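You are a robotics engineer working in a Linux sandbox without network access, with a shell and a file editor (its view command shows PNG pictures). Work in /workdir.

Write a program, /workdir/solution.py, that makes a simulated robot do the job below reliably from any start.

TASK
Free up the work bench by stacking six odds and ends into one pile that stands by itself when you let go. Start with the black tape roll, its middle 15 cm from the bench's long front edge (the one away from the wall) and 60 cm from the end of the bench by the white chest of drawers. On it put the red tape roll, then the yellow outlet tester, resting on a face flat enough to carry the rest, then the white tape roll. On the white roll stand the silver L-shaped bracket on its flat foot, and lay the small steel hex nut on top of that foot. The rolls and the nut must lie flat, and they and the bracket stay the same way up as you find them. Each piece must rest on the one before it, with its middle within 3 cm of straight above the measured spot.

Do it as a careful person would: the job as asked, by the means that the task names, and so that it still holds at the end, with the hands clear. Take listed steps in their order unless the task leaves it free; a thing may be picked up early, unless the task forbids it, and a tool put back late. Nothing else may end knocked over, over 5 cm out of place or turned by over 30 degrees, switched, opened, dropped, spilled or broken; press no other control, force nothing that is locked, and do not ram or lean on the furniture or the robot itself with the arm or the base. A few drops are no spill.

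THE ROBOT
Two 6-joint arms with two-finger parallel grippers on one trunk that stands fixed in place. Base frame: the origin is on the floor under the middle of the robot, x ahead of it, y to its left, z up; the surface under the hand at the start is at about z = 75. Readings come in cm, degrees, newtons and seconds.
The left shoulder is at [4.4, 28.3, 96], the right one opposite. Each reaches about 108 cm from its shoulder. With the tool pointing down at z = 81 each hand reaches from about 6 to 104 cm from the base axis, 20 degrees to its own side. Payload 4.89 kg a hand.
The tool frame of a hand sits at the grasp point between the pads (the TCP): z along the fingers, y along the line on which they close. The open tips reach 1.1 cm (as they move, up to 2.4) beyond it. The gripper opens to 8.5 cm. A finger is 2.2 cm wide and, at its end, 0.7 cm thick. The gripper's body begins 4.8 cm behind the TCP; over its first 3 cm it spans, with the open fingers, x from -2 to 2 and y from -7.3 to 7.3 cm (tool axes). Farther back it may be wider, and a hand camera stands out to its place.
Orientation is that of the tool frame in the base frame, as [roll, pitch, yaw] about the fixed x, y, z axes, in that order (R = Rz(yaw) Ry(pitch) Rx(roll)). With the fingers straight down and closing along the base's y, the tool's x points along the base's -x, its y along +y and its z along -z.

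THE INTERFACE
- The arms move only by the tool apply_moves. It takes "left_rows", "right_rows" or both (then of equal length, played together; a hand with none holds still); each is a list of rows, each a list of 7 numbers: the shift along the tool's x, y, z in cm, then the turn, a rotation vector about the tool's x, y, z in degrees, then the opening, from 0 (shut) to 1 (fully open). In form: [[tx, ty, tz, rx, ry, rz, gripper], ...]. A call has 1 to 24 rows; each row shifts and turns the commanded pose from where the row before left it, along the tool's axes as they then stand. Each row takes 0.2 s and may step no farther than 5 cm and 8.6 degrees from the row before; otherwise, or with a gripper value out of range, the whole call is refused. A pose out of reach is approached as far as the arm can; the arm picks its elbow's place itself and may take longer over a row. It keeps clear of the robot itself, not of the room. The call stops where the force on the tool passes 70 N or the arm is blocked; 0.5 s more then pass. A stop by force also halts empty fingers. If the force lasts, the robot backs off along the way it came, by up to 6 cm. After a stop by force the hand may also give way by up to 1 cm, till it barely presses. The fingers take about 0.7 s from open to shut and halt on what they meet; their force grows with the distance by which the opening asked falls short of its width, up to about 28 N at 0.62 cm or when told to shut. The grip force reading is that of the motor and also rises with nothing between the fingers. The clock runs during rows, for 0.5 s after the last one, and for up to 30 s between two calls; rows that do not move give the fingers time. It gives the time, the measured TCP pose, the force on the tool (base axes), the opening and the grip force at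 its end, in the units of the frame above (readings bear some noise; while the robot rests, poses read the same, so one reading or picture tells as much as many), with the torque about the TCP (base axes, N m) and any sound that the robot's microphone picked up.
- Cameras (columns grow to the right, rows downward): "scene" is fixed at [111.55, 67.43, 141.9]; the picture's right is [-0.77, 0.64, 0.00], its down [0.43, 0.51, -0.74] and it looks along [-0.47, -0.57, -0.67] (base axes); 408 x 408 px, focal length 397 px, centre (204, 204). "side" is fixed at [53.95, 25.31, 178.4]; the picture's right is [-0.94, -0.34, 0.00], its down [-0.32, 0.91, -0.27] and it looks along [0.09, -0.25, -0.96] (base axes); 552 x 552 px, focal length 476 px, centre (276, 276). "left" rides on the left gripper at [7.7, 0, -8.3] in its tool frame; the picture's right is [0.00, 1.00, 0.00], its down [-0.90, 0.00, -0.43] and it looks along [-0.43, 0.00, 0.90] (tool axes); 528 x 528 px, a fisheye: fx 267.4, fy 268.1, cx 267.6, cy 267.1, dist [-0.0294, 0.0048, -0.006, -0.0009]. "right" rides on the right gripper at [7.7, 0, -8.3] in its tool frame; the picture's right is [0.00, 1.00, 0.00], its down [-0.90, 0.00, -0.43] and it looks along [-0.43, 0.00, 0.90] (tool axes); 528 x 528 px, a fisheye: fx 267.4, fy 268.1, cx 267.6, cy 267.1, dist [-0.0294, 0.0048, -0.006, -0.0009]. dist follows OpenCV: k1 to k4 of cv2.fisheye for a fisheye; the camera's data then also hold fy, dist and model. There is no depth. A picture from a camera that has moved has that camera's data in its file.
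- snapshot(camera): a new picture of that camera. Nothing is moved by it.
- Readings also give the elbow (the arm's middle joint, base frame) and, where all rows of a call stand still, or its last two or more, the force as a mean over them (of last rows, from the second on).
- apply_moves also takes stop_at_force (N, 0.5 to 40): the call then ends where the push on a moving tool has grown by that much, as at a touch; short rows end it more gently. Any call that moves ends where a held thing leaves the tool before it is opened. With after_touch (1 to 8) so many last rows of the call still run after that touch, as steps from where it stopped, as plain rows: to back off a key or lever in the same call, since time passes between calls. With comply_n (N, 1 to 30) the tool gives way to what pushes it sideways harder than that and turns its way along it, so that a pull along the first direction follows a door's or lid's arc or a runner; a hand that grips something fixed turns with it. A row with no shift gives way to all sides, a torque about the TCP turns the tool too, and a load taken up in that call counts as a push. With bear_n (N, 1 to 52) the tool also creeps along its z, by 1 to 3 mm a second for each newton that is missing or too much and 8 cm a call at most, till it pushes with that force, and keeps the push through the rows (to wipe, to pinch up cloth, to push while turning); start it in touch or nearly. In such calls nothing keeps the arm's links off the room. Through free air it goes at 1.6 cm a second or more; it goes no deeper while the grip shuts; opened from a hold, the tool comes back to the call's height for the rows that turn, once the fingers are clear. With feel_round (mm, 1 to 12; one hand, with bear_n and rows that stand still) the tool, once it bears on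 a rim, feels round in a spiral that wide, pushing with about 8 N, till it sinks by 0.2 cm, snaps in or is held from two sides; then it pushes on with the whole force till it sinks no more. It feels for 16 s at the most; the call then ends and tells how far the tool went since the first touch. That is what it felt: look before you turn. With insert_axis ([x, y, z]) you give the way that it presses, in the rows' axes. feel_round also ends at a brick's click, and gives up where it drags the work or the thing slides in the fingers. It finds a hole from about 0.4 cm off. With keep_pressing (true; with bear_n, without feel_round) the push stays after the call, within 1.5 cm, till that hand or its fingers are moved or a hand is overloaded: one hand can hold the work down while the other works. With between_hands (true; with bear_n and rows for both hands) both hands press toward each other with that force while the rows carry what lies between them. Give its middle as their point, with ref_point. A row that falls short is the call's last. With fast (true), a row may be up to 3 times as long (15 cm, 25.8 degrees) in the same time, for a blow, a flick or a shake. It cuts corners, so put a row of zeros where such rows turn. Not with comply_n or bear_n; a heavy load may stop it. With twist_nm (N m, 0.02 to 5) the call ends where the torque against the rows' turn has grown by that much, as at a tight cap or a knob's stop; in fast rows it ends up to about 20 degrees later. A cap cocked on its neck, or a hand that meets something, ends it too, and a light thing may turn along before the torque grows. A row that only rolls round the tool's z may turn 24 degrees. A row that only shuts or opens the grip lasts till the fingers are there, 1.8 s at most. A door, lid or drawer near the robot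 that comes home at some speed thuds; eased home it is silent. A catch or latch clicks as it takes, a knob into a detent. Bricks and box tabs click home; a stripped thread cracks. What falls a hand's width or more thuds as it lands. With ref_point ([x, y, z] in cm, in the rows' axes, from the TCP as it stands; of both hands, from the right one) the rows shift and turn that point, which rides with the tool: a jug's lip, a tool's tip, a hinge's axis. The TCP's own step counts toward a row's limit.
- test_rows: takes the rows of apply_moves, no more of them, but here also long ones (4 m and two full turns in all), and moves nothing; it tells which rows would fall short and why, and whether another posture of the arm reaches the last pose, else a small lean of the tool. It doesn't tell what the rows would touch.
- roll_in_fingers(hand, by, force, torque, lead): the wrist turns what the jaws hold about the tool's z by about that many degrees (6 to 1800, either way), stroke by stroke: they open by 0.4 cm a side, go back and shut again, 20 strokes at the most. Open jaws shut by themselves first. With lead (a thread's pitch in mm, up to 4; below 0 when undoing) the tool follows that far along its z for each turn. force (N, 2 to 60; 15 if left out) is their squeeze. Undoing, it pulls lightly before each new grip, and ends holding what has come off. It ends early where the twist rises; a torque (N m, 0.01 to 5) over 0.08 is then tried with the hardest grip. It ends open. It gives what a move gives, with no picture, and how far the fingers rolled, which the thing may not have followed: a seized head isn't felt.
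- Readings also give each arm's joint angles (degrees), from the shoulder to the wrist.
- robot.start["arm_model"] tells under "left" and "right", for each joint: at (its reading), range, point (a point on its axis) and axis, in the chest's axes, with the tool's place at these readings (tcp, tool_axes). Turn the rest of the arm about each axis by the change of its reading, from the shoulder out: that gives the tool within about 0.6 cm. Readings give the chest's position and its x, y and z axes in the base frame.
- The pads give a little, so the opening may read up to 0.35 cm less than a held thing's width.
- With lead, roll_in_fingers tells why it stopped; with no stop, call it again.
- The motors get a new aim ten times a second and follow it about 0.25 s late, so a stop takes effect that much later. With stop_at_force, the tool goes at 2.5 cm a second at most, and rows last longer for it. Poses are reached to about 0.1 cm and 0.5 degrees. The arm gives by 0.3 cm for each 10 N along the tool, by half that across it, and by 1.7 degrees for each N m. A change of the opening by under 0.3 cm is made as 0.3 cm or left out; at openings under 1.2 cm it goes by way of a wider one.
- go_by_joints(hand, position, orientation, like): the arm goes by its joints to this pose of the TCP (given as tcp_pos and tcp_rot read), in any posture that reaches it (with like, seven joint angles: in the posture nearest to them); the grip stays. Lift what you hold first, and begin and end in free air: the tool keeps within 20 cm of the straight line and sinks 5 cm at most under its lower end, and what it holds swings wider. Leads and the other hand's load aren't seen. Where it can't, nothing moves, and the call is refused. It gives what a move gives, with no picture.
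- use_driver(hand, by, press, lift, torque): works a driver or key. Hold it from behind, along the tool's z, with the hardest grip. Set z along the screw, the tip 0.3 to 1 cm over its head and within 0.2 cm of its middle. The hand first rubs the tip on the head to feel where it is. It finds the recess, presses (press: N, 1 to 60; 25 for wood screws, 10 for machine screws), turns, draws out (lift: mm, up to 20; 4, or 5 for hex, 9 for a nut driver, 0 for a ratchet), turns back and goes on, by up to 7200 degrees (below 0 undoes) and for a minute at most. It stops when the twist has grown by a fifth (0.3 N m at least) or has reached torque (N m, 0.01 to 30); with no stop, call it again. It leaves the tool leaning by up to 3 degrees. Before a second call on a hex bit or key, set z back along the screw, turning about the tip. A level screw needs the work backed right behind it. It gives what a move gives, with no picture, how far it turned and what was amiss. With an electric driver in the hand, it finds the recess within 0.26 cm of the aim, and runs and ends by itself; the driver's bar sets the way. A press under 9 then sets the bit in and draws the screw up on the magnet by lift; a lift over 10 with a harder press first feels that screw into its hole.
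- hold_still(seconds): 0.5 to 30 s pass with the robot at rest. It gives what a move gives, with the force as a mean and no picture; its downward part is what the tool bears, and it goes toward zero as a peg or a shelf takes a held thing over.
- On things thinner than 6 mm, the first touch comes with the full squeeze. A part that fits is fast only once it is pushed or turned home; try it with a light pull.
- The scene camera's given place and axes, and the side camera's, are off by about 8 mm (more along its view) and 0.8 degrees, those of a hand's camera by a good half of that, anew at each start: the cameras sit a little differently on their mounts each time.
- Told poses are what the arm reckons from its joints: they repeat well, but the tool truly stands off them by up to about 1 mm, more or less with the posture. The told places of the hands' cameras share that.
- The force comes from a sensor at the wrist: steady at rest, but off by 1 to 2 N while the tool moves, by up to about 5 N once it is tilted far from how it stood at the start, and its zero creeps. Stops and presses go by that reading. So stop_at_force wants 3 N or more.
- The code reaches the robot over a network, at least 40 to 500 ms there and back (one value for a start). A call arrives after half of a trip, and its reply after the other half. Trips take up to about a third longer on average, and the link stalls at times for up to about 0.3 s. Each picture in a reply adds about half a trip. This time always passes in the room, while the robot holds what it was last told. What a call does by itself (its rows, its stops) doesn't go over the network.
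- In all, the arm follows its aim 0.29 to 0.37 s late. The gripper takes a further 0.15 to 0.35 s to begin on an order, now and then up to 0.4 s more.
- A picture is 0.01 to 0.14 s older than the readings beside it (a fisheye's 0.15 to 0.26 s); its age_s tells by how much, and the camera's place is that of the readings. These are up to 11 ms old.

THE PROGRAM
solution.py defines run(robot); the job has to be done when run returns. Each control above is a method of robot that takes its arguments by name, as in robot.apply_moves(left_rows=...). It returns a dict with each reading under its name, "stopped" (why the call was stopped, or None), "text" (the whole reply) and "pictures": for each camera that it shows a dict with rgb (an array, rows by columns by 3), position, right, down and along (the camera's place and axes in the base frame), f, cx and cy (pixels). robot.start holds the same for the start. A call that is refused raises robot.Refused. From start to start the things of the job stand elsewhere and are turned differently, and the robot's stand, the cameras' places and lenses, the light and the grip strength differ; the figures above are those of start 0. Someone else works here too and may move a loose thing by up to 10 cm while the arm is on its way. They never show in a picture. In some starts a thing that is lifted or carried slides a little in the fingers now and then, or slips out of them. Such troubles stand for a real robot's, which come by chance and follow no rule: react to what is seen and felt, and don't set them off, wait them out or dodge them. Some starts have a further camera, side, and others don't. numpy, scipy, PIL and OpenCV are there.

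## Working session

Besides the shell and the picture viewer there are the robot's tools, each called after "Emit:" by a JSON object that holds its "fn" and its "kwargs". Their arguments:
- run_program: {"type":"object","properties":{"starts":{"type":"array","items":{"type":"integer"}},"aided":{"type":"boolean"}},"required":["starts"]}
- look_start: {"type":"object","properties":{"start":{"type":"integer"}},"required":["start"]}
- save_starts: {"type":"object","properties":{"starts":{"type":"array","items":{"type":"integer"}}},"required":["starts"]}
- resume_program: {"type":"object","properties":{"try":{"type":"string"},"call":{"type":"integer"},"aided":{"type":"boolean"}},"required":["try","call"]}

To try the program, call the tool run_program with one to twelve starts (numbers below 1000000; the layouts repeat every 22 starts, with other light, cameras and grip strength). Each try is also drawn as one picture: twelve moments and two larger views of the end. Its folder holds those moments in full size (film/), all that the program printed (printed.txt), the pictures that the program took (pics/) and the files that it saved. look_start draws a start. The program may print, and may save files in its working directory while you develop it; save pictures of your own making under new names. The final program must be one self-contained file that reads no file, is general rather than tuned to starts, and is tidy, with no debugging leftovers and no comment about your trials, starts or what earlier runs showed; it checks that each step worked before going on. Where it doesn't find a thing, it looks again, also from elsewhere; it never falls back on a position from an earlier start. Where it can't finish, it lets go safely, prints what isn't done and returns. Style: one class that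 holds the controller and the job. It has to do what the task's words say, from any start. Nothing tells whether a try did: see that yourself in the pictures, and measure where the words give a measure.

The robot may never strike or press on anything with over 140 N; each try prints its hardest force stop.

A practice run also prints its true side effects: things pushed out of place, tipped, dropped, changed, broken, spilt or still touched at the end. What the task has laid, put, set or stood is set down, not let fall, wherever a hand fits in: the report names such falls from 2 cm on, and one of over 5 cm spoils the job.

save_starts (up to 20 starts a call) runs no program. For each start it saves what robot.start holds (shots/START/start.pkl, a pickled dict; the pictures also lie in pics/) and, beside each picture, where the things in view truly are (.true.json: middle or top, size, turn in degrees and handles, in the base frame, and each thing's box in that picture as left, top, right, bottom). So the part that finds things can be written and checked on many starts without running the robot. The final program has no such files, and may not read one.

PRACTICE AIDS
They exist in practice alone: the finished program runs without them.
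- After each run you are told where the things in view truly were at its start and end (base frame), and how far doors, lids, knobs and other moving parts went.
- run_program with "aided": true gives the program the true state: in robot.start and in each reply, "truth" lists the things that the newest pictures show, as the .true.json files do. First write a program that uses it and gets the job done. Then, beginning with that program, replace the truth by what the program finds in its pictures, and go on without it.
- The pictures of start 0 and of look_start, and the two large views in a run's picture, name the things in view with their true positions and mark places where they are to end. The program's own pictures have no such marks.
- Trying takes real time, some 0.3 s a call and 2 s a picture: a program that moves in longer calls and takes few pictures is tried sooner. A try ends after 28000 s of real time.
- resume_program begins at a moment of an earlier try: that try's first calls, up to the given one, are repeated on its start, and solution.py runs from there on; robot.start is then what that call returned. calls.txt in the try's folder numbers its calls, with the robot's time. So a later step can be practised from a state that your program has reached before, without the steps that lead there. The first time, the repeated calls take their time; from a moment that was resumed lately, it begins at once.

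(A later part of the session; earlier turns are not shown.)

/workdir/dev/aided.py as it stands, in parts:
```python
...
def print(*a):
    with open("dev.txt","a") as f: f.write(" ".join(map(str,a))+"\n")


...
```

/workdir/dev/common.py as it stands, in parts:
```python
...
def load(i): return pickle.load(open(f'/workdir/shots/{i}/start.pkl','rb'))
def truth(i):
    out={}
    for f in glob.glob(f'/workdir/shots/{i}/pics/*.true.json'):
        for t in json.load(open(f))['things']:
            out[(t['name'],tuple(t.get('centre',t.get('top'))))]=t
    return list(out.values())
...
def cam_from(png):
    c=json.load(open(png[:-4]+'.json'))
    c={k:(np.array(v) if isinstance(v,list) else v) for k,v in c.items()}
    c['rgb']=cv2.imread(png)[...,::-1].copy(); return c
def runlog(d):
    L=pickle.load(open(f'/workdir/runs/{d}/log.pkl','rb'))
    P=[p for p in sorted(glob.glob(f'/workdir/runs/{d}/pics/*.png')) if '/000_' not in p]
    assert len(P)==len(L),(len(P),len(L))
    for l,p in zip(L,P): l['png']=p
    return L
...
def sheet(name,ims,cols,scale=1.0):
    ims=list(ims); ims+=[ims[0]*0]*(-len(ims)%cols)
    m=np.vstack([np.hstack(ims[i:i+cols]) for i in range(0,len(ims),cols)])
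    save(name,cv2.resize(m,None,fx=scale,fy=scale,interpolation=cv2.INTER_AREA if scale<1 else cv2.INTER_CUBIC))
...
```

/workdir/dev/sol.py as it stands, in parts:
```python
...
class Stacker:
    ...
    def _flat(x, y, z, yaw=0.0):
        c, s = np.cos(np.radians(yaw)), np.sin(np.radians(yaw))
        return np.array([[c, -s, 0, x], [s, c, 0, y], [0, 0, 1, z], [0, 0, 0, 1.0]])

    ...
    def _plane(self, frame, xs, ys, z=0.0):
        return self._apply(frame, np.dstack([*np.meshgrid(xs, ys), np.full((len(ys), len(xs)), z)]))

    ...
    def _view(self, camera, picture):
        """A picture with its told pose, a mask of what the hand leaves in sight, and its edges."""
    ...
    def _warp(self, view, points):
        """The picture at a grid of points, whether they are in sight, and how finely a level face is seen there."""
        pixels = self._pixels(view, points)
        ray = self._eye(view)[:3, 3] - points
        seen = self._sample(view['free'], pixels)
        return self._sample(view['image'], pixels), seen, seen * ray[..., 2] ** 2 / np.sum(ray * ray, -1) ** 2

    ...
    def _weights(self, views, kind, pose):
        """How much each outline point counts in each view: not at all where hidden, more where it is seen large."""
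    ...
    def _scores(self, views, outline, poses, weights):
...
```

View /workdir/runs/006_start19/film.png

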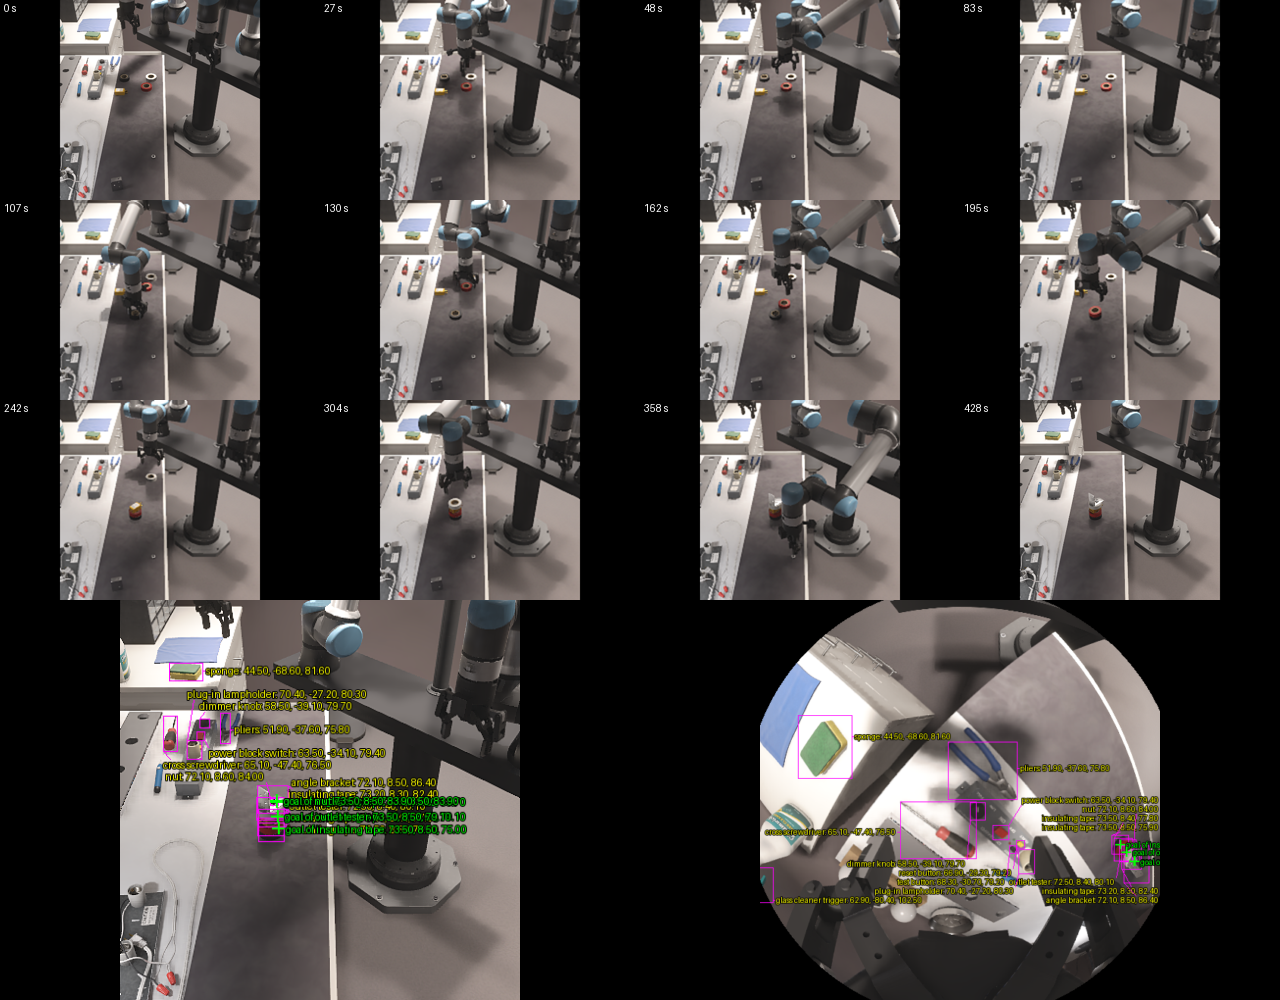

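Emit:
{"fn": "run_program", "kwargs": {"starts": [100,101,102,103,104,105,106,107,108,109,110,111]}}

```text
start 100: the program ran to its end; ended at 338 s after 176 calls; force stops 0; side effects: none; picture: runs/007_start100/film.png
truly, at the start (base frame, cm): insulating tape middle [69.3, -22.9, 75.9], turned 42.0 degrees; bench top top [113.1, 12.7, 75.0], turned -135.0 degrees; insulating tape middle [59.6, -4.0, 75.9], turned 33.0 degrees; outlet tester middle [74.2, -10.6, 76.3], turned -135.0 degrees; insulating tape middle [53.6, -10.6, 75.9], turned -37.0 degrees; angle bracket middle [100.2, 40.1, 78.0], turned 114.0 degrees; nut middle [75.8, 21.2, 75.4], turned 50.0 degrees; reset button middle [74.0, -29.3, 79.2], slid to -0.0 (shut 0.0, open 0.3); plug-in lampholder middle [77.4, -27.2, 80.3], turned -135.0 degrees; power block switch middle [70.6, -34.1, 79.4], turned to -12.0 degrees (shut -12.0, open 12.0); test button middle [75.4, -30.7, 79.2], slid to -0.0 (shut 0.0, open 0.3); dimmer knob middle [65.5, -39.1, 79.7], turned to 135.0 degrees (shut -135.0, open 135.0); pliers middle [58.9, -37.6, 75.8], turned 43.0 degrees; voltage pen middle [87.4, -30.8, 75.9], turned 54.0 degrees; cross screwdriver middle [72.1, -47.4, 76.5], turned -129.0 degrees; battery cap middle [91.8, -24.8, 75.9], turned 54.0 degrees
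truly, at the end (base frame, cm): insulating tape middle [80.5, 8.5, 75.9], turned 57.0 degrees; bench top top [113.1, 12.7, 75.0], turned -135.0 degrees; insulating tape middle [80.6, 8.5, 77.8], turned 34.0 degrees; outlet tester middle [79.8, 8.4, 80.1], turned -89.0 degrees; insulating tape middle [80.4, 8.4, 82.4], turned -37.0 degrees; angle bracket middle [79.5, 8.4, 86.4], turned -180.0 degrees; nut middle [79.5, 8.4, 84.0], turned 62.0 degrees; dimmer knob middle [65.5, -39.1, 79.7], turned to 135.0 degrees (shut -135.0, open 135.0); pliers middle [58.9, -37.6, 75.8], turned 43.0 degrees; power block switch middle [70.6, -34.1, 79.4], turned to -12.0 degrees (shut -12.0, open 12.0); sponge middle [51.6, -68.6, 81.6]; cross screwdriver middle [72.1, -47.4, 76.5], turned -129.0 degrees; reset button middle [74.0, -29.3, 79.2], slid to -0.0 (shut 0.0, open 0.3); test button middle [75.4, -30.7, 79.2], slid to -0.0 (shut 0.0, open 0.3); plug-in lampholder middle [77.4, -27.2, 80.3], turned -135.0 degrees; glass cleaner trigger middle [70.0, -80.4, 102.5], turned to -0.0 degrees (shut 0.0, open 20.0)
truly, parts that move: reset button slides from 0 (shut) to 3 (open) mm: -0 at the start, -0 to -0 on the way, -0 at the end; power block switch turns from -12 (shut) to 12 (open) degrees: -12 at the start, -12 to -12 on the way, -12 at the end; test button slides from 0 (shut) to 3 (open) mm: -0 at the start, -0 to -0 on the way, -0 at the end; dimmer knob turns from -135 (shut) to 135 (open) degrees: 135 at the start, 135 to 135 on the way, 135 at the end; voltage pen button slides from 0 (shut) to 2 (open) mm: -0 at the start, -0 to -0 on the way, -0 at the end; fourth lampholder turns from -2 (shut) to 2 (open) degrees: 0 at the start, 0 to 0 on the way, 0 at the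 end; glass cleaner trigger turns from 0 (shut) to 20 (open) degrees: -0 at the start, -0 to -0 on the way, -0 at the end
All six pieces are stacked.

start 101: the program ran to its end; ended at 283 s after 149 calls; force stops 0; side effects: none; picture: runs/007_start101/film.png
truly, at the start (base frame, cm): insulating tape middle [63.6, -26.9, 75.9], turned 175.0 degrees; bench top top [109.6, 9.2, 75.0], turned -135.0 degrees; insulating tape middle [61.0, -2.5, 75.9], turned -53.0 degrees; outlet tester middle [70.7, -14.1, 76.3], turned -135.0 degrees; insulating tape middle [53.2, -10.8, 75.9], turned -164.0 degrees; angle bracket middle [103.0, 25.8, 78.0], turned 9.0 degrees; nut middle [92.6, 9.8, 75.4], turned 7.0 degrees; power block switch middle [67.1, -37.6, 79.4], turned to -12.0 degrees (shut -12.0, open 12.0); reset button middle [70.4, -32.8, 79.2], slid to -0.0 (shut 0.0, open 0.3); dimmer knob middle [62.0, -42.6, 79.7], turned to 135.0 degrees (shut -135.0, open 135.0); plug-in lampholder middle [73.9, -30.8, 80.3], turned -135.0 degrees; test button middle [71.8, -34.2, 79.2], slid to -0.0 (shut 0.0, open 0.3); pliers middle [55.4, -41.2, 75.8], turned 43.0 degrees; cross screwdriver middle [68.6, -50.9, 76.5], turned -129.0 degrees; voltage pen middle [83.8, -34.3, 75.9], turned 54.0 degrees
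truly, at the end (base frame, cm): insulating tape middle [76.9, 5.0, 75.9], turned -180.0 degrees; bench top top [109.6, 9.2, 75.0], turned -135.0 degrees; insulating tape middle [77.0, 5.0, 77.8], turned -52.0 degrees; outlet tester middle [76.2, 5.1, 80.1], turned -89.0 degrees; insulating tape middle [76.8, 5.0, 82.4], turned -164.0 degrees; angle bracket middle [78.2, 5.0, 86.4], turned 0.0 degrees; nut middle [78.2, 5.1, 84.0], turned -23.0 degrees; dimmer knob middle [62.0, -42.6, 79.7], turned to 135.0 degrees (shut -135.0, open 135.0); pliers middle [55.4, -41.2, 75.8], turned 43.0 degrees; power block switch middle [67.1, -37.6, 79.4], turned to -12.0 degrees (shut -12.0, open 12.0); reset button middle [70.4, -32.8, 79.2], slid to -0.0 (shut 0.0, open 0.3); test button middle [71.8, -34.2, 79.2], slid to -0.0 (shut 0.0, open 0.3); cross screwdriver middle [68.6, -50.9, 76.5], turned -129.0 degrees; plug-in lampholder middle [73.9, -30.8, 80.3], turned -135.0 degrees; sponge middle [48.1, -72.1, 81.6]
truly, parts that move: power block switch turns from -12 (shut) to 12 (open) degrees: -12 at the start, -12 to -12 on the way, -12 at the end; reset button slides from 0 (shut) to 3 (open) mm: -0 at the start, -0 to -0 on the way, -0 at the end; dimmer knob turns from -135 (shut) to 135 (open) degrees: 135 at the start, 135 to 135 on the way, 135 at the end; test button slides from 0 (shut) to 3 (open) mm: -0 at the start, -0 to -0 on the way, -0 at the end; voltage pen button slides from 0 (shut) to 2 (open) mm: -0 at the start, -0 to -0 on the way, -0 at the end; fourth lampholder turns from -2 (shut) to 2 (open) degrees: 0 at the start, 0 to 0 on the way, 0 at the end; third lampholder turns from -2 (shut) to 2 (open) degrees: 0 at the start, 0 to 0 on the way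, 0 at the end
All six pieces are stacked.

start 102: the program ran to its end; ended at 290 s after 149 calls; force stops 0; side effects: none; picture: runs/007_start102/film.png
truly, at the start (base frame, cm): insulating tape middle [57.0, -21.6, 75.9], turned 82.0 degrees; bench top top [109.6, 9.2, 75.0], turned -135.0 degrees; insulating tape middle [61.4, -3.8, 75.9], turned 61.0 degrees; outlet tester middle [70.7, -14.1, 76.3], turned -135.0 degrees; insulating tape middle [46.7, -14.2, 75.9], turned 70.0 degrees; angle bracket middle [100.4, 37.2, 78.0], turned 85.0 degrees; nut middle [87.9, 13.8, 75.4], turned 26.0 degrees; plug-in lampholder middle [73.9, -30.7, 80.3], turned -135.0 degrees; reset button middle [70.4, -32.8, 79.2], slid to -0.0 (shut 0.0, open 0.3); power block switch middle [67.1, -37.6, 79.4], turned to -12.0 degrees (shut -12.0, open 12.0); test button middle [71.8, -34.2, 79.2], slid to -0.0 (shut 0.0, open 0.3); dimmer knob middle [62.0, -42.6, 79.7], turned to 135.0 degrees (shut -135.0, open 135.0); pliers middle [55.4, -41.1, 75.8], turned 43.0 degrees; voltage pen middle [83.9, -34.3, 75.9], turned 54.0 degrees; cross screwdriver middle [68.6, -50.9, 76.5], turned -129.0 degrees; battery cap middle [88.2, -28.4, 75.9], turned 54.0 degrees
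truly, at the end (base frame, cm): insulating tape middle [77.0, 4.9, 75.9], turned 83.0 degrees; bench top top [109.6, 9.2, 75.0], turned -135.0 degrees; insulating tape middle [77.1, 4.9, 77.8], turned 61.0 degrees; outlet tester middle [76.5, 4.9, 80.1], turned -90.0 degrees; insulating tape middle [77.2, 4.8, 82.4], turned 70.0 degrees; angle bracket middle [76.3, 5.1, 86.4], turned 170.0 degrees; nut middle [76.2, 5.1, 84.0], turned 49.0 degrees; dimmer knob middle [62.0, -42.6, 79.7], turned to 135.0 degrees (shut -135.0, open 135.0); pliers middle [55.4, -41.1, 75.8], turned 43.0 degrees; power block switch middle [67.1, -37.6, 79.4], turned to -12.0 degrees (shut -12.0, open 12.0); reset button middle [70.4, -32.8, 79.2], slid to -0.0 (shut 0.0, open 0.3); test button middle [71.8, -34.2, 79.2], slid to -0.0 (shut 0.0, open 0.3); cross screwdriver middle [68.6, -50.9, 76.5], turned -129.0 degrees; plug-in lampholder middle [73.9, -30.7, 80.3], turned -135.0 degrees; sponge middle [48.1, -72.1, 81.6]
truly, parts that move: reset button slides from 0 (shut) to 3 (open) mm: -0 at the start, -0 to -0 on the way, -0 at the end; power block switch turns from -12 (shut) to 12 (open) degrees: -12 at the start, -12 to -12 on the way, -12 at the end; test button slides from 0 (shut) to 3 (open) mm: -0 at the start, -0 to -0 on the way, -0 at the end; dimmer knob turns from -135 (shut) to 135 (open) degrees: 135 at the start, 135 to 135 on the way, 135 at the end; voltage pen button slides from 0 (shut) to 2 (open) mm: -0 at the start, -0 to -0 on the way, -0 at the end; fourth lampholder turns from -2 (shut) to 2 (open) degrees: 0 at the start, 0 to 0 on the way, 0 at the end
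All six pieces are stacked.

start 103: the program ran to its end; ended at 373 s after 192 calls; force stops 0; side effects: none; picture: runs/007_start103/film.png
truly, at the start (base frame, cm): insulating tape middle [61.7, -33.8, 75.9], turned 15.0 degrees; bench top top [106.1, 5.7, 75.0], turned -135.0 degrees; insulating tape middle [54.4, -10.7, 75.9], turned -100.0 degrees; outlet tester middle [67.1, -17.6, 76.3], turned -135.0 degrees; insulating tape middle [43.9, -21.0, 75.9], turned 89.0 degrees; angle bracket middle [79.8, 17.3, 78.0], turned 27.0 degrees; nut middle [80.9, -5.5, 75.4], turned -124.0 degrees; plug-in lampholder middle [70.4, -34.3, 80.3], turned -135.0 degrees; reset button middle [66.9, -36.3, 79.2], slid to -0.0 (shut 0.0, open 0.3); test button middle [68.3, -37.7, 79.2], slid to -0.0 (shut 0.0, open 0.3); power block switch middle [63.5, -41.1, 79.4], turned to -12.0 degrees (shut -12.0, open 12.0); dimmer knob middle [58.5, -46.2, 79.7], turned to 135.0 degrees (shut -135.0, open 135.0); voltage pen middle [80.3, -37.8, 75.9], turned 54.0 degrees; battery cap middle [84.7, -31.9, 75.9], turned 54.0 degrees; pliers middle [51.9, -44.7, 75.8], turned 43.0 degrees; cross screwdriver middle [65.1, -54.4, 76.5], turned -129.0 degrees
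truly, at the end (base frame, cm): insulating tape middle [73.5, 1.5, 75.9], turned 40.0 degrees; bench top top [106.1, 5.7, 75.0], turned -135.0 degrees; insulating tape middle [73.6, 1.4, 77.8], turned -93.0 degrees; outlet tester middle [72.9, 1.6, 80.1], turned -100.0 degrees; insulating tape middle [73.5, 1.4, 82.4], turned 90.0 degrees; angle bracket middle [74.7, 1.1, 86.4], turned -10.0 degrees; nut middle [74.8, 1.2, 84.0], turned -129.0 degrees; dimmer knob middle [58.5, -46.2, 79.7], turned to 135.0 degrees (shut -135.0, open 135.0); pliers middle [51.9, -44.7, 75.8], turned 43.0 degrees; power block switch middle [63.5, -41.1, 79.4], turned to -12.0 degrees (shut -12.0, open 12.0); reset button middle [66.9, -36.3, 79.2], slid to -0.0 (shut 0.0, open 0.3); test button middle [68.3, -37.7, 79.2], slid to -0.0 (shut 0.0, open 0.3); plug-in lampholder middle [70.4, -34.3, 80.3], turned -135.0 degrees; cross screwdriver middle [65.1, -54.4, 76.5], turned -129.0 degrees; sponge middle [44.6, -75.7, 81.6]; voltage pen button middle [79.5, -39.0, 77.0], slid to -0.0 (shut 0.0, open 0.2)
truly, parts that move: reset button slides from 0 (shut) to 3 (open) mm: -0 at the start, -0 to -0 on the way, -0 at the end; test button slides from 0 (shut) to 3 (open) mm: -0 at the start, -0 to -0 on the way, -0 at the end; power block switch turns from -12 (shut) to 12 (open) degrees: -12 at the start, -12 to -12 on the way, -12 at the end; dimmer knob turns from -135 (shut) to 135 (open) degrees: 135 at the start, 135 to 135 on the way, 135 at the end; voltage pen button slides from 0 (shut) to 2 (open) mm: -0 at the start, -0 to -0 on the way, -0 at the end; fourth lampholder turns from -2 (shut) to 2 (open) degrees: 0 at the start, 0 to 0 on the way, 0 at the end; third lampholder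 turns from -2 (shut) to 2 (open) degrees: 0 at the start, 0 to 0 on the way, 0 at the end
All six pieces are stacked.

start 104: the program ran to its end; ended at 343 s after 149 calls; force stops 0; side effects: none; picture: runs/007_start104/film.png
truly, at the start (base frame, cm): insulating tape middle [66.8, -24.3, 75.9], turned -97.0 degrees; bench top top [113.1, 12.7, 75.0], turned -135.0 degrees; insulating tape middle [61.9, -3.2, 75.9], turned 86.0 degrees; outlet tester middle [74.2, -10.6, 76.3], turned -135.0 degrees; insulating tape middle [53.0, -11.0, 75.9], turned -6.0 degrees; angle bracket middle [83.2, 23.5, 78.0], turned -167.0 degrees; nut middle [88.2, 35.6, 75.4], turned -42.0 degrees; dimmer knob middle [65.5, -39.1, 79.7], turned to 135.0 degrees (shut -135.0, open 135.0); power block switch middle [70.6, -34.1, 79.4], turned to -12.0 degrees (shut -12.0, open 12.0); pliers middle [58.9, -37.6, 75.8], turned 43.0 degrees; reset button middle [74.0, -29.3, 79.2], slid to -0.0 (shut 0.0, open 0.3); test button middle [75.4, -30.7, 79.2], slid to -0.0 (shut 0.0, open 0.3); plug-in lampholder middle [77.4, -27.2, 80.3], turned -135.0 degrees; cross screwdriver middle [72.1, -47.4, 76.5], turned -129.0 degrees; voltage pen middle [87.4, -30.8, 75.9], turned 54.0 degrees; battery cap middle [91.8, -24.8, 75.9], turned 54.0 degrees
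truly, at the end (base frame, cm): insulating tape middle [80.6, 8.4, 75.9], turned -67.0 degrees; bench top top [113.1, 12.7, 75.0], turned -135.0 degrees; insulating tape middle [80.6, 8.4, 77.8], turned 86.0 degrees; outlet tester middle [79.9, 8.4, 80.1], turned -90.0 degrees; insulating tape middle [80.5, 8.3, 82.4], turned -6.0 degrees; angle bracket middle [79.5, 8.4, 86.4], turned 179.0 degrees; nut middle [79.6, 8.3, 84.0], turned -60.0 degrees; dimmer knob middle [65.5, -39.1, 79.7], turned to 135.0 degrees (shut -135.0, open 135.0); pliers middle [58.9, -37.6, 75.8], turned 43.0 degrees; power block switch middle [70.6, -34.1, 79.4], turned to -12.0 degrees (shut -12.0, open 12.0); sponge middle [51.6, -68.6, 81.6]; cross screwdriver middle [72.1, -47.4, 76.5], turned -129.0 degrees; reset button middle [74.0, -29.3, 79.2], slid to -0.0 (shut 0.0, open 0.3); test button middle [75.4, -30.7, 79.2], slid to -0.0 (shut 0.0, open 0.3); plug-in lampholder middle [77.4, -27.2, 80.3], turned -135.0 degrees; glass cleaner trigger middle [70.0, -80.4, 102.5], turned to -0.0 degrees (shut 0.0, open 20.0)
truly, parts that move: dimmer knob turns from -135 (shut) to 135 (open) degrees: 135 at the start, 135 to 135 on the way, 135 at the end; power block switch turns from -12 (shut) to 12 (open) degrees: -12 at the start, -12 to -12 on the way, -12 at the end; reset button slides from 0 (shut) to 3 (open) mm: -0 at the start, -0 to -0 on the way, -0 at the end; test button slides from 0 (shut) to 3 (open) mm: -0 at the start, -0 to -0 on the way, -0 at the end; voltage pen button slides from 0 (shut) to 2 (open) mm: -0 at the start, -0 to -0 on the way, -0 at the end; glass cleaner trigger turns from 0 (shut) to 20 (open) degrees: -0 at the start, -0 to -0 on the way, -0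 at the end; fourth lampholder turns from -2 (shut) to 2 (open) degrees: 0 at the start, 0 to 0 on the way, 0 at the end
All six pieces are stacked.

start 105: the program ran to its end; ended at 320 s after 176 calls; force stops 0; side effects: none; picture: runs/007_start105/film.png
truly, at the start (base frame, cm): insulating tape middle [56.1, -20.4, 75.9], turned 111.0 degrees; bench top top [109.6, 9.2, 75.0], turned -135.0 degrees; insulating tape middle [57.5, -8.8, 75.9], turned 42.0 degrees; outlet tester middle [70.7, -14.1, 76.3], turned -135.0 degrees; insulating tape middle [49.5, -12.7, 75.9], turned -135.0 degrees; angle bracket middle [94.0, 22.0, 78.0], turned -86.0 degrees; nut middle [86.0, 31.0, 75.4], turned -147.0 degrees; power block switch middle [67.1, -37.6, 79.4], turned to -12.0 degrees (shut -12.0, open 12.0); reset button middle [70.4, -32.8, 79.2], slid to -0.0 (shut 0.0, open 0.3); plug-in lampholder middle [73.9, -30.7, 80.3], turned -135.0 degrees; dimmer knob middle [62.0, -42.6, 79.7], turned to 135.0 degrees (shut -135.0, open 135.0); test button middle [71.8, -34.2, 79.2], slid to -0.0 (shut 0.0, open 0.3); pliers middle [55.4, -41.1, 75.8], turned 43.0 degrees; cross screwdriver middle [68.6, -50.9, 76.5], turned -129.0 degrees; voltage pen middle [83.9, -34.3, 75.9], turned 54.0 degrees; battery cap middle [88.2, -28.4, 75.9], turned 54.0 degrees
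truly, at the end (base frame, cm): insulating tape middle [77.0, 5.0, 75.9], turned 114.0 degrees; bench top top [109.6, 9.2, 75.0], turned -135.0 degrees; insulating tape middle [77.0, 5.1, 77.8], turned 42.0 degrees; outlet tester middle [76.3, 5.1, 80.1], turned -89.0 degrees; insulating tape middle [76.9, 5.0, 82.4], turned -129.0 degrees; angle bracket middle [75.9, 5.3, 86.4], turned -180.0 degrees; nut middle [75.9, 5.4, 84.0], turned -118.0 degrees; dimmer knob middle [62.0, -42.6, 79.7], turned to 135.0 degrees (shut -135.0, open 135.0); pliers middle [55.4, -41.1, 75.8], turned 43.0 degrees; power block switch middle [67.1, -37.6, 79.4], turned to -12.0 degrees (shut -12.0, open 12.0); reset button middle [70.4, -32.8, 79.2], slid to -0.0 (shut 0.0, open 0.3); test button middle [71.8, -34.2, 79.2], slid to -0.0 (shut 0.0, open 0.3); cross screwdriver middle [68.6, -50.9, 76.5], turned -129.0 degrees; plug-in lampholder middle [73.9, -30.7, 80.3], turned -135.0 degrees; sponge middle [48.1, -72.1, 81.6]
truly, parts that move: power block switch turns from -12 (shut) to 12 (open) degrees: -12 at the start, -12 to -12 on the way, -12 at the end; reset button slides from 0 (shut) to 3 (open) mm: -0 at the start, -0 to -0 on the way, -0 at the end; dimmer knob turns from -135 (shut) to 135 (open) degrees: 135 at the start, 135 to 135 on the way, 135 at the end; test button slides from 0 (shut) to 3 (open) mm: -0 at the start, -0 to -0 on the way, -0 at the end; voltage pen button slides from 0 (shut) to 2 (open) mm: -0 at the start, -0 to -0 on the way, -0 at the end; fourth lampholder turns from -2 (shut) to 2 (open) degrees: 0 at the start, 0 to 0 on the way, 0 at the end
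All six pieces are stacked.

start 106: the program ran to its end; ended at 296 s after 159 calls; force stops 0; side effects: none; picture: runs/007_start106/film.png
truly, at the start (base frame, cm): insulating tape middle [67.3, -29.0, 75.9], turned -124.0 degrees; bench top top [113.1, 5.7, 75.0], turned -135.0 degrees; insulating tape middle [60.2, -7.2, 75.9], turned -25.0 degrees; outlet tester middle [74.2, -17.6, 76.3], turned -135.0 degrees; insulating tape middle [51.0, -15.1, 75.9], turned -135.0 degrees; angle bracket middle [104.4, 16.1, 78.0], turned -49.0 degrees; nut middle [81.4, 12.1, 75.4], turned -63.0 degrees; plug-in lampholder middle [77.4, -34.3, 80.3], turned -135.0 degrees; reset button middle [74.0, -36.3, 79.2], slid to -0.0 (shut 0.0, open 0.3); test button middle [75.4, -37.7, 79.2], slid to -0.0 (shut 0.0, open 0.3); power block switch middle [70.6, -41.1, 79.4], turned to -12.0 degrees (shut -12.0, open 12.0); dimmer knob middle [65.6, -46.2, 79.7], turned to 135.0 degrees (shut -135.0, open 135.0); pliers middle [58.9, -44.7, 75.8], turned 43.0 degrees; voltage pen middle [87.4, -37.8, 75.9], turned 54.0 degrees; battery cap middle [91.8, -31.9, 75.9], turned 54.0 degrees; cross screwdriver middle [72.1, -54.4, 76.5], turned -129.0 degrees
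truly, at the end (base frame, cm): insulating tape middle [80.6, 1.4, 75.9], turned -94.0 degrees; bench top top [113.1, 5.7, 75.0], turned -135.0 degrees; insulating tape middle [80.6, 1.4, 77.8], turned -25.0 degrees; outlet tester middle [79.8, 1.6, 80.1], turned -100.0 degrees; insulating tape middle [80.4, 1.3, 82.4], turned -135.0 degrees; angle bracket middle [81.8, 1.0, 86.4], turned -11.0 degrees; nut middle [81.7, 0.9, 84.0], turned -70.0 degrees; dimmer knob middle [65.6, -46.2, 79.7], turned to 135.0 degrees (shut -135.0, open 135.0); pliers middle [58.9, -44.7, 75.8], turned 43.0 degrees; power block switch middle [70.6, -41.1, 79.4], turned to -12.0 degrees (shut -12.0, open 12.0); reset button middle [74.0, -36.3, 79.2], slid to -0.0 (shut 0.0, open 0.3); test button middle [75.4, -37.7, 79.2], slid to -0.0 (shut 0.0, open 0.3); plug-in lampholder middle [77.4, -34.3, 80.3], turned -135.0 degrees; cross screwdriver middle [72.1, -54.4, 76.5], turned -129.0 degrees; sponge middle [51.6, -75.7, 81.6]
truly, parts that move: reset button slides from 0 (shut) to 3 (open) mm: -0 at the start, -0 to -0 on the way, -0 at the end; test button slides from 0 (shut) to 3 (open) mm: -0 at the start, -0 to -0 on the way, -0 at the end; power block switch turns from -12 (shut) to 12 (open) degrees: -12 at the start, -12 to -12 on the way, -12 at the end; dimmer knob turns from -135 (shut) to 135 (open) degrees: 135 at the start, 135 to 135 on the way, 135 at the end; voltage pen button slides from 0 (shut) to 2 (open) mm: -0 at the start, -0 to -0 on the way, -0 at the end; fourth lampholder turns from -2 (shut) to 2 (open) degrees: 0 at the start, 0 to 0 on the way, 0 at the end
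All six pieces are stacked.

start 107: the program ran to its end; ended at 365 s after 183 calls; force stops 0; side effects: none; picture: runs/007_start107/film.png
truly, at the start (base frame, cm): insulating tape middle [57.0, -20.2, 75.9], turned -35.0 degrees; bench top top [106.1, 12.7, 75.0], turned -135.0 degrees; insulating tape middle [54.2, -4.4, 75.9], turned 136.0 degrees; outlet tester middle [67.1, -10.6, 76.3], turned -135.0 degrees; insulating tape middle [46.0, -9.2, 75.9], turned -135.0 degrees; angle bracket middle [104.1, 32.5, 78.0], turned -122.0 degrees; nut middle [85.3, 33.2, 75.4], turned 35.0 degrees; plug-in lampholder middle [70.4, -27.2, 80.3], turned -135.0 degrees; reset button middle [66.9, -29.3, 79.2], slid to -0.0 (shut 0.0, open 0.3); test button middle [68.3, -30.7, 79.2], slid to -0.0 (shut 0.0, open 0.3); power block switch middle [63.5, -34.1, 79.4], turned to -12.0 degrees (shut -12.0, open 12.0); dimmer knob middle [58.5, -39.1, 79.7], turned to 135.0 degrees (shut -135.0, open 135.0); voltage pen middle [80.3, -30.8, 75.9], turned 54.0 degrees; pliers middle [51.9, -37.6, 75.8], turned 43.0 degrees; battery cap middle [84.7, -24.8, 75.9], turned 54.0 degrees; cross screwdriver middle [65.1, -47.4, 76.5], turned -129.0 degrees
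truly, at the end (base frame, cm): insulating tape middle [69.5, 4.5, 75.9], turned -35.0 degrees; bench top top [106.1, 12.7, 75.0], turned -135.0 degrees; insulating tape middle [69.5, 4.5, 77.8], turned 135.0 degrees; outlet tester middle [68.7, 4.7, 80.1], turned -100.0 degrees; insulating tape middle [69.2, 4.4, 82.4], turned -135.0 degrees; angle bracket middle [68.3, 4.8, 86.4], turned 170.0 degrees; nut middle [68.3, 4.7, 84.0], turned 51.0 degrees; dimmer knob middle [58.5, -39.1, 79.7], turned to 135.0 degrees (shut -135.0, open 135.0); pliers middle [51.9, -37.6, 75.8], turned 43.0 degrees; power block switch middle [63.5, -34.1, 79.4], turned to -12.0 degrees (shut -12.0, open 12.0); cross screwdriver middle [65.1, -47.4, 76.5], turned -129.0 degrees; reset button middle [66.9, -29.3, 79.2], slid to -0.0 (shut 0.0, open 0.3); test button middle [68.3, -30.7, 79.2], slid to -0.0 (shut 0.0, open 0.3); sponge middle [44.5, -68.6, 81.6]; plug-in lampholder middle [70.4, -27.2, 80.3], turned -135.0 degrees; glass cleaner trigger middle [62.9, -80.4, 102.5], turned to -0.0 degrees (shut 0.0, open 20.0)
truly, parts that move: reset button slides from 0 (shut) to 3 (open) mm: -0 at the start, -0 to -0 on the way, -0 at the end; test button slides from 0 (shut) to 3 (open) mm: -0 at the start, -0 to -0 on the way, -0 at the end; power block switch turns from -12 (shut) to 12 (open) degrees: -12 at the start, -12 to -12 on the way, -12 at the end; dimmer knob turns from -135 (shut) to 135 (open) degrees: 135 at the start, 135 to 135 on the way, 135 at the end; voltage pen button slides from 0 (shut) to 2 (open) mm: -0 at the start, -0 to -0 on the way, -0 at the end; fourth lampholder turns from -2 (shut) to 2 (open) degrees: 0 at the start, 0 to 0 on the way, 0 at the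 end; third lampholder turns from -2 (shut) to 2 (open) degrees: 0 at the start, 0 to 0 on the way, 0 at the end; glass cleaner trigger turns from 0 (shut) to 20 (open) degrees: -0 at the start, -0 to -0 on the way, -0 at the end
All six pieces are stacked.

start 108: the program ran to its end; ended at 315 s after 150 calls; force stops 0; side effects: none; picture: runs/007_start108/film.png
truly, at the start (base frame, cm): insulating tape middle [59.7, -15.0, 75.9], turned -129.0 degrees; bench top top [113.1, 12.7, 75.0], turned -135.0 degrees; insulating tape middle [62.9, 0.7, 75.9], turned -135.0 degrees; outlet tester middle [74.2, -10.5, 76.3], turned -135.0 degrees; insulating tape middle [50.1, -7.8, 75.9], turned 51.0 degrees; angle bracket middle [93.6, 33.8, 78.0], turned 34.0 degrees; nut middle [80.4, 17.2, 75.4], turned 84.0 degrees; plug-in lampholder middle [77.4, -27.2, 80.3], turned -135.0 degrees; reset button middle [74.0, -29.3, 79.2], slid to -0.0 (shut 0.0, open 0.3); test button middle [75.4, -30.7, 79.2], slid to -0.0 (shut 0.0, open 0.3); power block switch middle [70.6, -34.0, 79.4], turned to -12.0 degrees (shut -12.0, open 12.0); dimmer knob middle [65.6, -39.1, 79.7], turned to 135.0 degrees (shut -135.0, open 135.0); pliers middle [58.9, -37.6, 75.8], turned 43.0 degrees; voltage pen middle [87.4, -30.8, 75.9], turned 54.0 degrees; battery cap middle [91.8, -24.8, 75.9], turned 54.0 degrees; cross screwdriver middle [72.1, -47.4, 76.5], turned -129.0 degrees
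truly, at the end (base frame, cm): insulating tape middle [80.5, 8.5, 75.9], turned -129.0 degrees; bench top top [113.1, 12.7, 75.0], turned -135.0 degrees; insulating tape middle [80.5, 8.5, 77.8], turned -135.0 degrees; outlet tester middle [79.7, 8.6, 80.1], turned -91.0 degrees; insulating tape middle [80.4, 8.6, 82.4], turned 50.0 degrees; angle bracket middle [81.6, 8.4, 86.4], turned -1.0 degrees; nut middle [81.7, 8.5, 84.0], turned 120.0 degrees; dimmer knob middle [65.6, -39.1, 79.7], turned to 135.0 degrees (shut -135.0, open 135.0); pliers middle [58.9, -37.6, 75.8], turned 43.0 degrees; power block switch middle [70.6, -34.0, 79.4], turned to -12.0 degrees (shut -12.0, open 12.0); sponge middle [51.6, -68.6, 81.6]; cross screwdriver middle [72.1, -47.4, 76.5], turned -129.0 degrees; reset button middle [74.0, -29.3, 79.2], slid to -0.0 (shut 0.0, open 0.3); test button middle [75.4, -30.7, 79.2], slid to -0.0 (shut 0.0, open 0.3); plug-in lampholder middle [77.4, -27.2, 80.3], turned -135.0 degrees; glass cleaner trigger middle [70.0, -80.4, 102.5], turned to -0.0 degrees (shut 0.0, open 20.0)
truly, parts that move: reset button slides from 0 (shut) to 3 (open) mm: -0 at the start, -0 to -0 on the way, -0 at the end; test button slides from 0 (shut) to 3 (open) mm: -0 at the start, -0 to -0 on the way, -0 at the end; power block switch turns from -12 (shut) to 12 (open) degrees: -12 at the start, -12 to -12 on the way, -12 at the end; dimmer knob turns from -135 (shut) to 135 (open) degrees: 135 at the start, 135 to 135 on the way, 135 at the end; voltage pen button slides from 0 (shut) to 2 (open) mm: -0 at the start, -0 to -0 on the way, -0 at the end; fourth lampholder turns from -2 (shut) to 2 (open) degrees: 0 at the start, 0 to 0 on the way, 0 at the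 end; glass cleaner trigger turns from 0 (shut) to 20 (open) degrees: -0 at the start, -0 to -0 on the way, -0 at the end
All six pieces are stacked.

start 109: the program ran to its end; ended at 285 s after 150 calls; force stops 0; side effects: none; picture: runs/007_start109/film.png
truly, at the start (base frame, cm): insulating tape middle [55.6, -23.5, 75.9], turned -96.0 degrees; bench top top [106.1, 5.7, 75.0], turned -135.0 degrees; insulating tape middle [56.9, -5.4, 75.9], turned -152.0 degrees; outlet tester middle [67.1, -17.6, 76.3], turned -135.0 degrees; insulating tape middle [45.0, -13.2, 75.9], turned 66.0 degrees; angle bracket middle [89.0, 2.1, 78.0], turned -138.0 degrees; nut middle [78.4, -6.7, 75.4], turned 93.0 degrees; plug-in lampholder middle [70.4, -34.3, 80.3], turned -135.0 degrees; reset button middle [66.9, -36.3, 79.2], slid to -0.0 (shut 0.0, open 0.3); test button middle [68.3, -37.7, 79.2], slid to -0.0 (shut 0.0, open 0.3); power block switch middle [63.5, -41.1, 79.4], turned to -12.0 degrees (shut -12.0, open 12.0); dimmer knob middle [58.5, -46.2, 79.7], turned to 135.0 degrees (shut -135.0, open 135.0); pliers middle [51.9, -44.7, 75.8], turned 43.0 degrees; voltage pen middle [80.3, -37.8, 75.9], turned 54.0 degrees; battery cap middle [84.7, -31.9, 75.9], turned 54.0 degrees; cross screwdriver middle [65.1, -54.4, 76.5], turned -129.0 degrees
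truly, at the end (base frame, cm): insulating tape middle [69.3, -2.6, 75.9], turned -95.0 degrees; bench top top [106.1, 5.7, 75.0], turned -135.0 degrees; insulating tape middle [69.3, -2.7, 77.8], turned -152.0 degrees; outlet tester middle [68.5, -2.5, 80.1], turned -100.0 degrees; insulating tape middle [69.0, -2.7, 82.4], turned 66.0 degrees; angle bracket middle [68.2, -2.4, 86.4], turned 170.0 degrees; nut middle [68.2, -2.4, 84.0], turned 50.0 degrees; dimmer knob middle [58.5, -46.2, 79.7], turned to 135.0 degrees (shut -135.0, open 135.0); pliers middle [51.9, -44.7, 75.8], turned 43.0 degrees; power block switch middle [63.5, -41.1, 79.4], turned to -12.0 degrees (shut -12.0, open 12.0); reset button middle [66.9, -36.3, 79.2], slid to -0.0 (shut 0.0, open 0.3); test button middle [68.3, -37.7, 79.2], slid to -0.0 (shut 0.0, open 0.3); plug-in lampholder middle [70.4, -34.3, 80.3], turned -135.0 degrees; cross screwdriver middle [65.1, -54.4, 76.5], turned -129.0 degrees; sponge middle [44.6, -75.7, 81.6]; voltage pen button middle [79.5, -39.0, 77.0], slid to -0.0 (shut 0.0, open 0.2)
truly, parts that move: reset button slides from 0 (shut) to 3 (open) mm: -0 at the start, -0 to -0 on the way, -0 at the end; test button slides from 0 (shut) to 3 (open) mm: -0 at the start, -0 to -0 on the way, -0 at the end; power block switch turns from -12 (shut) to 12 (open) degrees: -12 at the start, -12 to -12 on the way, -12 at the end; dimmer knob turns from -135 (shut) to 135 (open) degrees: 135 at the start, 135 to 135 on the way, 135 at the end; voltage pen button slides from 0 (shut) to 2 (open) mm: -0 at the start, -0 to -0 on the way, -0 at the end; fourth lampholder turns from -2 (shut) to 2 (open) degrees: 0 at the start, 0 to 0 on the way, 0 at the end; third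 lampholder turns from -2 (shut) to 2 (open) degrees: 0 at the start, 0 to 0 on the way, 0 at the end
All six pieces are stacked.

start 110: the program ran to its end; ended at 323 s after 179 calls; force stops 0; side effects: none; picture: runs/007_start110/film.png
truly, at the start (base frame, cm): insulating tape middle [60.2, -17.6, 75.9], turned 153.0 degrees; bench top top [113.1, 12.7, 75.0], turned -135.0 degrees; insulating tape middle [61.2, -4.7, 75.9], turned -6.0 degrees; outlet tester middle [74.2, -10.6, 76.3], turned -135.0 degrees; insulating tape middle [51.8, -10.8, 75.9], turned -38.0 degrees; angle bracket middle [83.6, 22.2, 78.0], turned 99.0 degrees; nut middle [95.9, 38.2, 75.4], turned 134.0 degrees; reset button middle [74.0, -29.3, 79.2], slid to -0.0 (shut 0.0, open 0.3); power block switch middle [70.6, -34.1, 79.4], turned to -12.0 degrees (shut -12.0, open 12.0); plug-in lampholder middle [77.4, -27.2, 80.3], turned -135.0 degrees; dimmer knob middle [65.5, -39.1, 79.7], turned to 135.0 degrees (shut -135.0, open 135.0); test button middle [75.4, -30.7, 79.2], slid to -0.0 (shut 0.0, open 0.3); pliers middle [58.9, -37.6, 75.8], turned 43.0 degrees
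truly, at the end (base frame, cm): insulating tape middle [80.5, 8.5, 75.9], turned 152.0 degrees; bench top top [113.1, 12.7, 75.0], turned -135.0 degrees; insulating tape middle [80.4, 8.5, 77.8], turned -6.0 degrees; outlet tester middle [79.5, 8.5, 80.1], turned -90.0 degrees; insulating tape middle [80.2, 8.5, 82.4], turned -38.0 degrees; angle bracket middle [79.3, 8.3, 86.4], turned 180.0 degrees; nut middle [79.3, 8.4, 84.0], turned 179.0 degrees; dimmer knob middle [65.5, -39.1, 79.7], turned to 135.0 degrees (shut -135.0, open 135.0); pliers middle [58.9, -37.6, 75.8], turned 43.0 degrees; power block switch middle [70.6, -34.1, 79.4], turned to -12.0 degrees (shut -12.0, open 12.0); sponge middle [51.6, -68.6, 81.6]; cross screwdriver middle [72.1, -47.4, 76.5], turned -129.0 degrees; reset button middle [74.0, -29.3, 79.2], slid to -0.0 (shut 0.0, open 0.3); test button middle [75.4, -30.7, 79.2], slid to -0.0 (shut 0.0, open 0.3); plug-in lampholder middle [77.4, -27.2, 80.3], turned -135.0 degrees; glass cleaner trigger middle [70.0, -80.4, 102.5], turned to -0.0 degrees (shut 0.0, open 20.0)
truly, parts that move: reset button slides from 0 (shut) to 3 (open) mm: -0 at the start, -0 to -0 on the way, -0 at the end; power block switch turns from -12 (shut) to 12 (open) degrees: -12 at the start, -12 to -12 on the way, -12 at the end; dimmer knob turns from -135 (shut) to 135 (open) degrees: 135 at the start, 135 to 135 on the way, 135 at the end; test button slides from 0 (shut) to 3 (open) mm: -0 at the start, -0 to -0 on the way, -0 at the end; voltage pen button slides from 0 (shut) to 2 (open) mm: -0 at the start, -0 to -0 on the way, -0 at the end; glass cleaner trigger turns from 0 (shut) to 20 (open) degrees: -0 at the start, -0 to -0 on the way, -0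 at the end; fourth lampholder turns from -2 (shut) to 2 (open) degrees: 0 at the start, 0 to 0 on the way, 0 at the end
All six pieces are stacked.

start 111: the program ran to its end; ended at 270 s after 149 calls; force stops 0; side effects: none; picture: runs/007_start111/film.png
truly, at the start (base frame, cm): insulating tape middle [52.8, -13.6, 75.9], turned -51.0 degrees; bench top top [106.1, 12.7, 75.0], turned -135.0 degrees; insulating tape middle [56.3, -2.8, 75.9], turned -12.0 degrees; outlet tester middle [67.1, -10.5, 76.3], turned -135.0 degrees; insulating tape middle [44.3, -8.9, 75.9], turned 92.0 degrees; angle bracket middle [90.9, 29.0, 78.0], turned -150.0 degrees; nut middle [74.6, 25.7, 75.4], turned 46.0 degrees; plug-in lampholder middle [70.4, -27.2, 80.3], turned -135.0 degrees; reset button middle [66.9, -29.3, 79.2], slid to -0.0 (shut 0.0, open 0.3); test button middle [68.3, -30.7, 79.2], slid to -0.0 (shut 0.0, open 0.3); power block switch middle [63.5, -34.0, 79.4], turned to -12.0 degrees (shut -12.0, open 12.0); dimmer knob middle [58.5, -39.1, 79.7], turned to 135.0 degrees (shut -135.0, open 135.0); voltage pen middle [80.3, -30.8, 75.9], turned 54.0 degrees; battery cap middle [84.7, -24.8, 75.9], turned 54.0 degrees; pliers middle [51.9, -37.6, 75.8], turned 43.0 degrees; cross screwdriver middle [65.1, -47.4, 76.5], turned -129.0 degrees
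truly, at the end (base frame, cm): insulating tape middle [73.5, 8.5, 75.9], turned -52.0 degrees; bench top top [106.1, 12.7, 75.0], turned -135.0 degrees; insulating tape middle [73.5, 8.5, 77.8], turned -13.0 degrees; outlet tester middle [72.8, 8.5, 80.1], turned -89.0 degrees; insulating tape middle [73.5, 8.5, 82.4], turned 92.0 degrees; angle bracket middle [72.5, 8.7, 86.4], turned -180.0 degrees; nut middle [72.5, 8.7, 84.0], turned 61.0 degrees; dimmer knob middle [58.5, -39.1, 79.7], turned to 135.0 degrees (shut -135.0, open 135.0); pliers middle [51.9, -37.6, 75.8], turned 43.0 degrees; power block switch middle [63.5, -34.0, 79.4], turned to -12.0 degrees (shut -12.0, open 12.0); cross screwdriver middle [65.1, -47.4, 76.5], turned -129.0 degrees; reset button middle [66.9, -29.3, 79.2], slid to -0.0 (shut 0.0, open 0.3); test button middle [68.3, -30.7, 79.2], slid to -0.0 (shut 0.0, open 0.3); sponge middle [44.6, -68.6, 81.6]; plug-in lampholder middle [70.4, -27.2, 80.3], turned -135.0 degrees; glass cleaner trigger middle [62.9, -80.4, 102.5], turned to -0.0 degrees (shut 0.0, open 20.0)
truly, parts that move: reset button slides from 0 (shut) to 3 (open) mm: -0 at the start, -0 to -0 on the way, -0 at the end; test button slides from 0 (shut) to 3 (open) mm: -0 at the start, -0 to -0 on the way, -0 at the end; power block switch turns from -12 (shut) to 12 (open) degrees: -12 at the start, -12 to -12 on the way, -12 at the end; dimmer knob turns from -135 (shut) to 135 (open) degrees: 135 at the start, 135 to 135 on the way, 135 at the end; voltage pen button slides from 0 (shut) to 2 (open) mm: -0 at the start, -0 to -0 on the way, -0 at the end; fourth lampholder turns from -2 (shut) to 2 (open) degrees: 0 at the start, 0 to 0 on the way, 0 at the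 end; glass cleaner trigger turns from 0 (shut) to 20 (open) degrees: -0 at the start, -0 to -0 on the way, -0 at the end
All six pieces are stacked.
```

```bash
cd /workdir/dev && cat >> common.py <<'EOF'
A_=np.array([1,1])/2**.5;B_=np.array([1,-1])/2**.5
def true_corner(d):
    i=int(d.split('start')[1])%22
    b=[t for t in truth(i) if t['name']=='bench top'][0]; return np.array(b['top'][:2])-86*A_-35*B_
def replay(d,cls):
    L=runlog(d)
    class R: start=load(int(d.split('start')[1])%22)
    s=cls(R); s.mounts=L[-1]['mounts']; s.corner=L[-1]['corner']
    def view(l):
        s.now=l['now']; s.hand=l['hand']; return s._view(l['hand'],cam_from(l['png']))
    return s,L,view
import os
def runs(*ns): return sorted(d for d in os.listdir('/workdir/runs') if int(d[:3]) in ns)
EOF
cat > t_end.py <<'EOF'
from common import *
import sol
ims=[]
for d in runs(6,7):
    s,L,view=replay(d,sol.Stacker); c=true_corner(d); got=s.corner[:2,3]-c
    ls=[l for l in L if l['stack'] and l['stack']==['_survey']]; vs=[view(l) for l in ls]
    P=s._flat(*c,75,45); us=np.arange(-12,12,.1)
    sc=s._scores(vs,s.outlines['bench'],np.array([P@s._flat(u,0,0) for u in us]),s._weights(vs,'bench',P))
    far=abs(us)>1
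    print(d,len(vs),'got u%.1f'%(got@A_),'rough',[round((l['corner'][:2,3]-c)@A_,1) for l in ls[:2]],'true %.3f'%sc[~far].max(),'false %.3f at %.1f'%(sc[far].max(),us[far][sc[far].argmax()]),'base %.3f'%np.median(sc))
    if d[-3:] in('107','109'):
        pts=s._plane(P,np.arange(-25,35,.15),-np.arange(-8,50,.15),0)
        ims+=[np.clip(np.exp(s._warp(v,pts)[0])-20,0,255).astype(np.uint8) for v in vs[:3]]
sheet('a',ims,3,1)
EOF
python3 t_end.py
```

```text
006_start19 13 got u0.0 rough [np.float64(1.0), np.float64(-3.5)] true 0.438 false 0.401 at 2.0 base 0.377
006_start5 13 got u-0.1 rough [np.float64(0.5), np.float64(-0.0)] true 0.494 false 0.469 at 1.2 base 0.455
007_start100 13 got u0.0 rough [np.float64(0.0), np.float64(-2.0)] true 0.760 false 0.729 at -1.0 base 0.664
007_start101 13 got u0.1 rough [np.float64(-0.0), np.float64(-0.0)] true 0.753 false 0.720 at 1.1 base 0.664
007_start102 13 got u0.0 rough [np.float64(0.5), np.float64(-0.5)] true 0.500 false 0.474 at 1.1 base 0.442
007_start103 13 got u-0.0 rough [np.float64(0.4), np.float64(-0.1)] true 0.517 false 0.483 at -1.0 base 0.447
007_start104 13 got u-0.2 rough [np.float64(1.0), np.float64(-1.5)] true 0.800 false 0.767 at 1.1 base 0.702
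007_start105 13 got u-0.1 rough [np.float64(0.5), np.float64(-0.0)] true 0.711 false 0.677 at 1.1 base 0.628
007_start106 13 got u-0.0 rough [np.float64(-0.5), np.float64(0.5)] true 0.760 false 0.733 at -1.0 base 0.683
007_start107 13 got u-5.7 rough [np.float64(-0.0), np.float64(-6.0)] true 0.674 false 0.638 at 1.1 base 0.591
007_start108 13 got u0.1 rough [np.float64(0.0), np.float64(-1.5)] true 0.489 false 0.457 at -1.0 base 0.423
007_start109 13 got u-6.0 rough [np.float64(-5.6), np.float64(-6.1)] true 0.768 false 0.734 at -1.0 base 0.680
007_start110 13 got u0.1 rough [np.float64(0.0), np.float64(-2.0)] true 0.452 false 0.421 at 1.1 base 0.388
007_start111 13 got u0.0 rough [np.float64(1.5), np.float64(-2.5)] true 0.309 false 0.278 at 2.4 base 0.268
```

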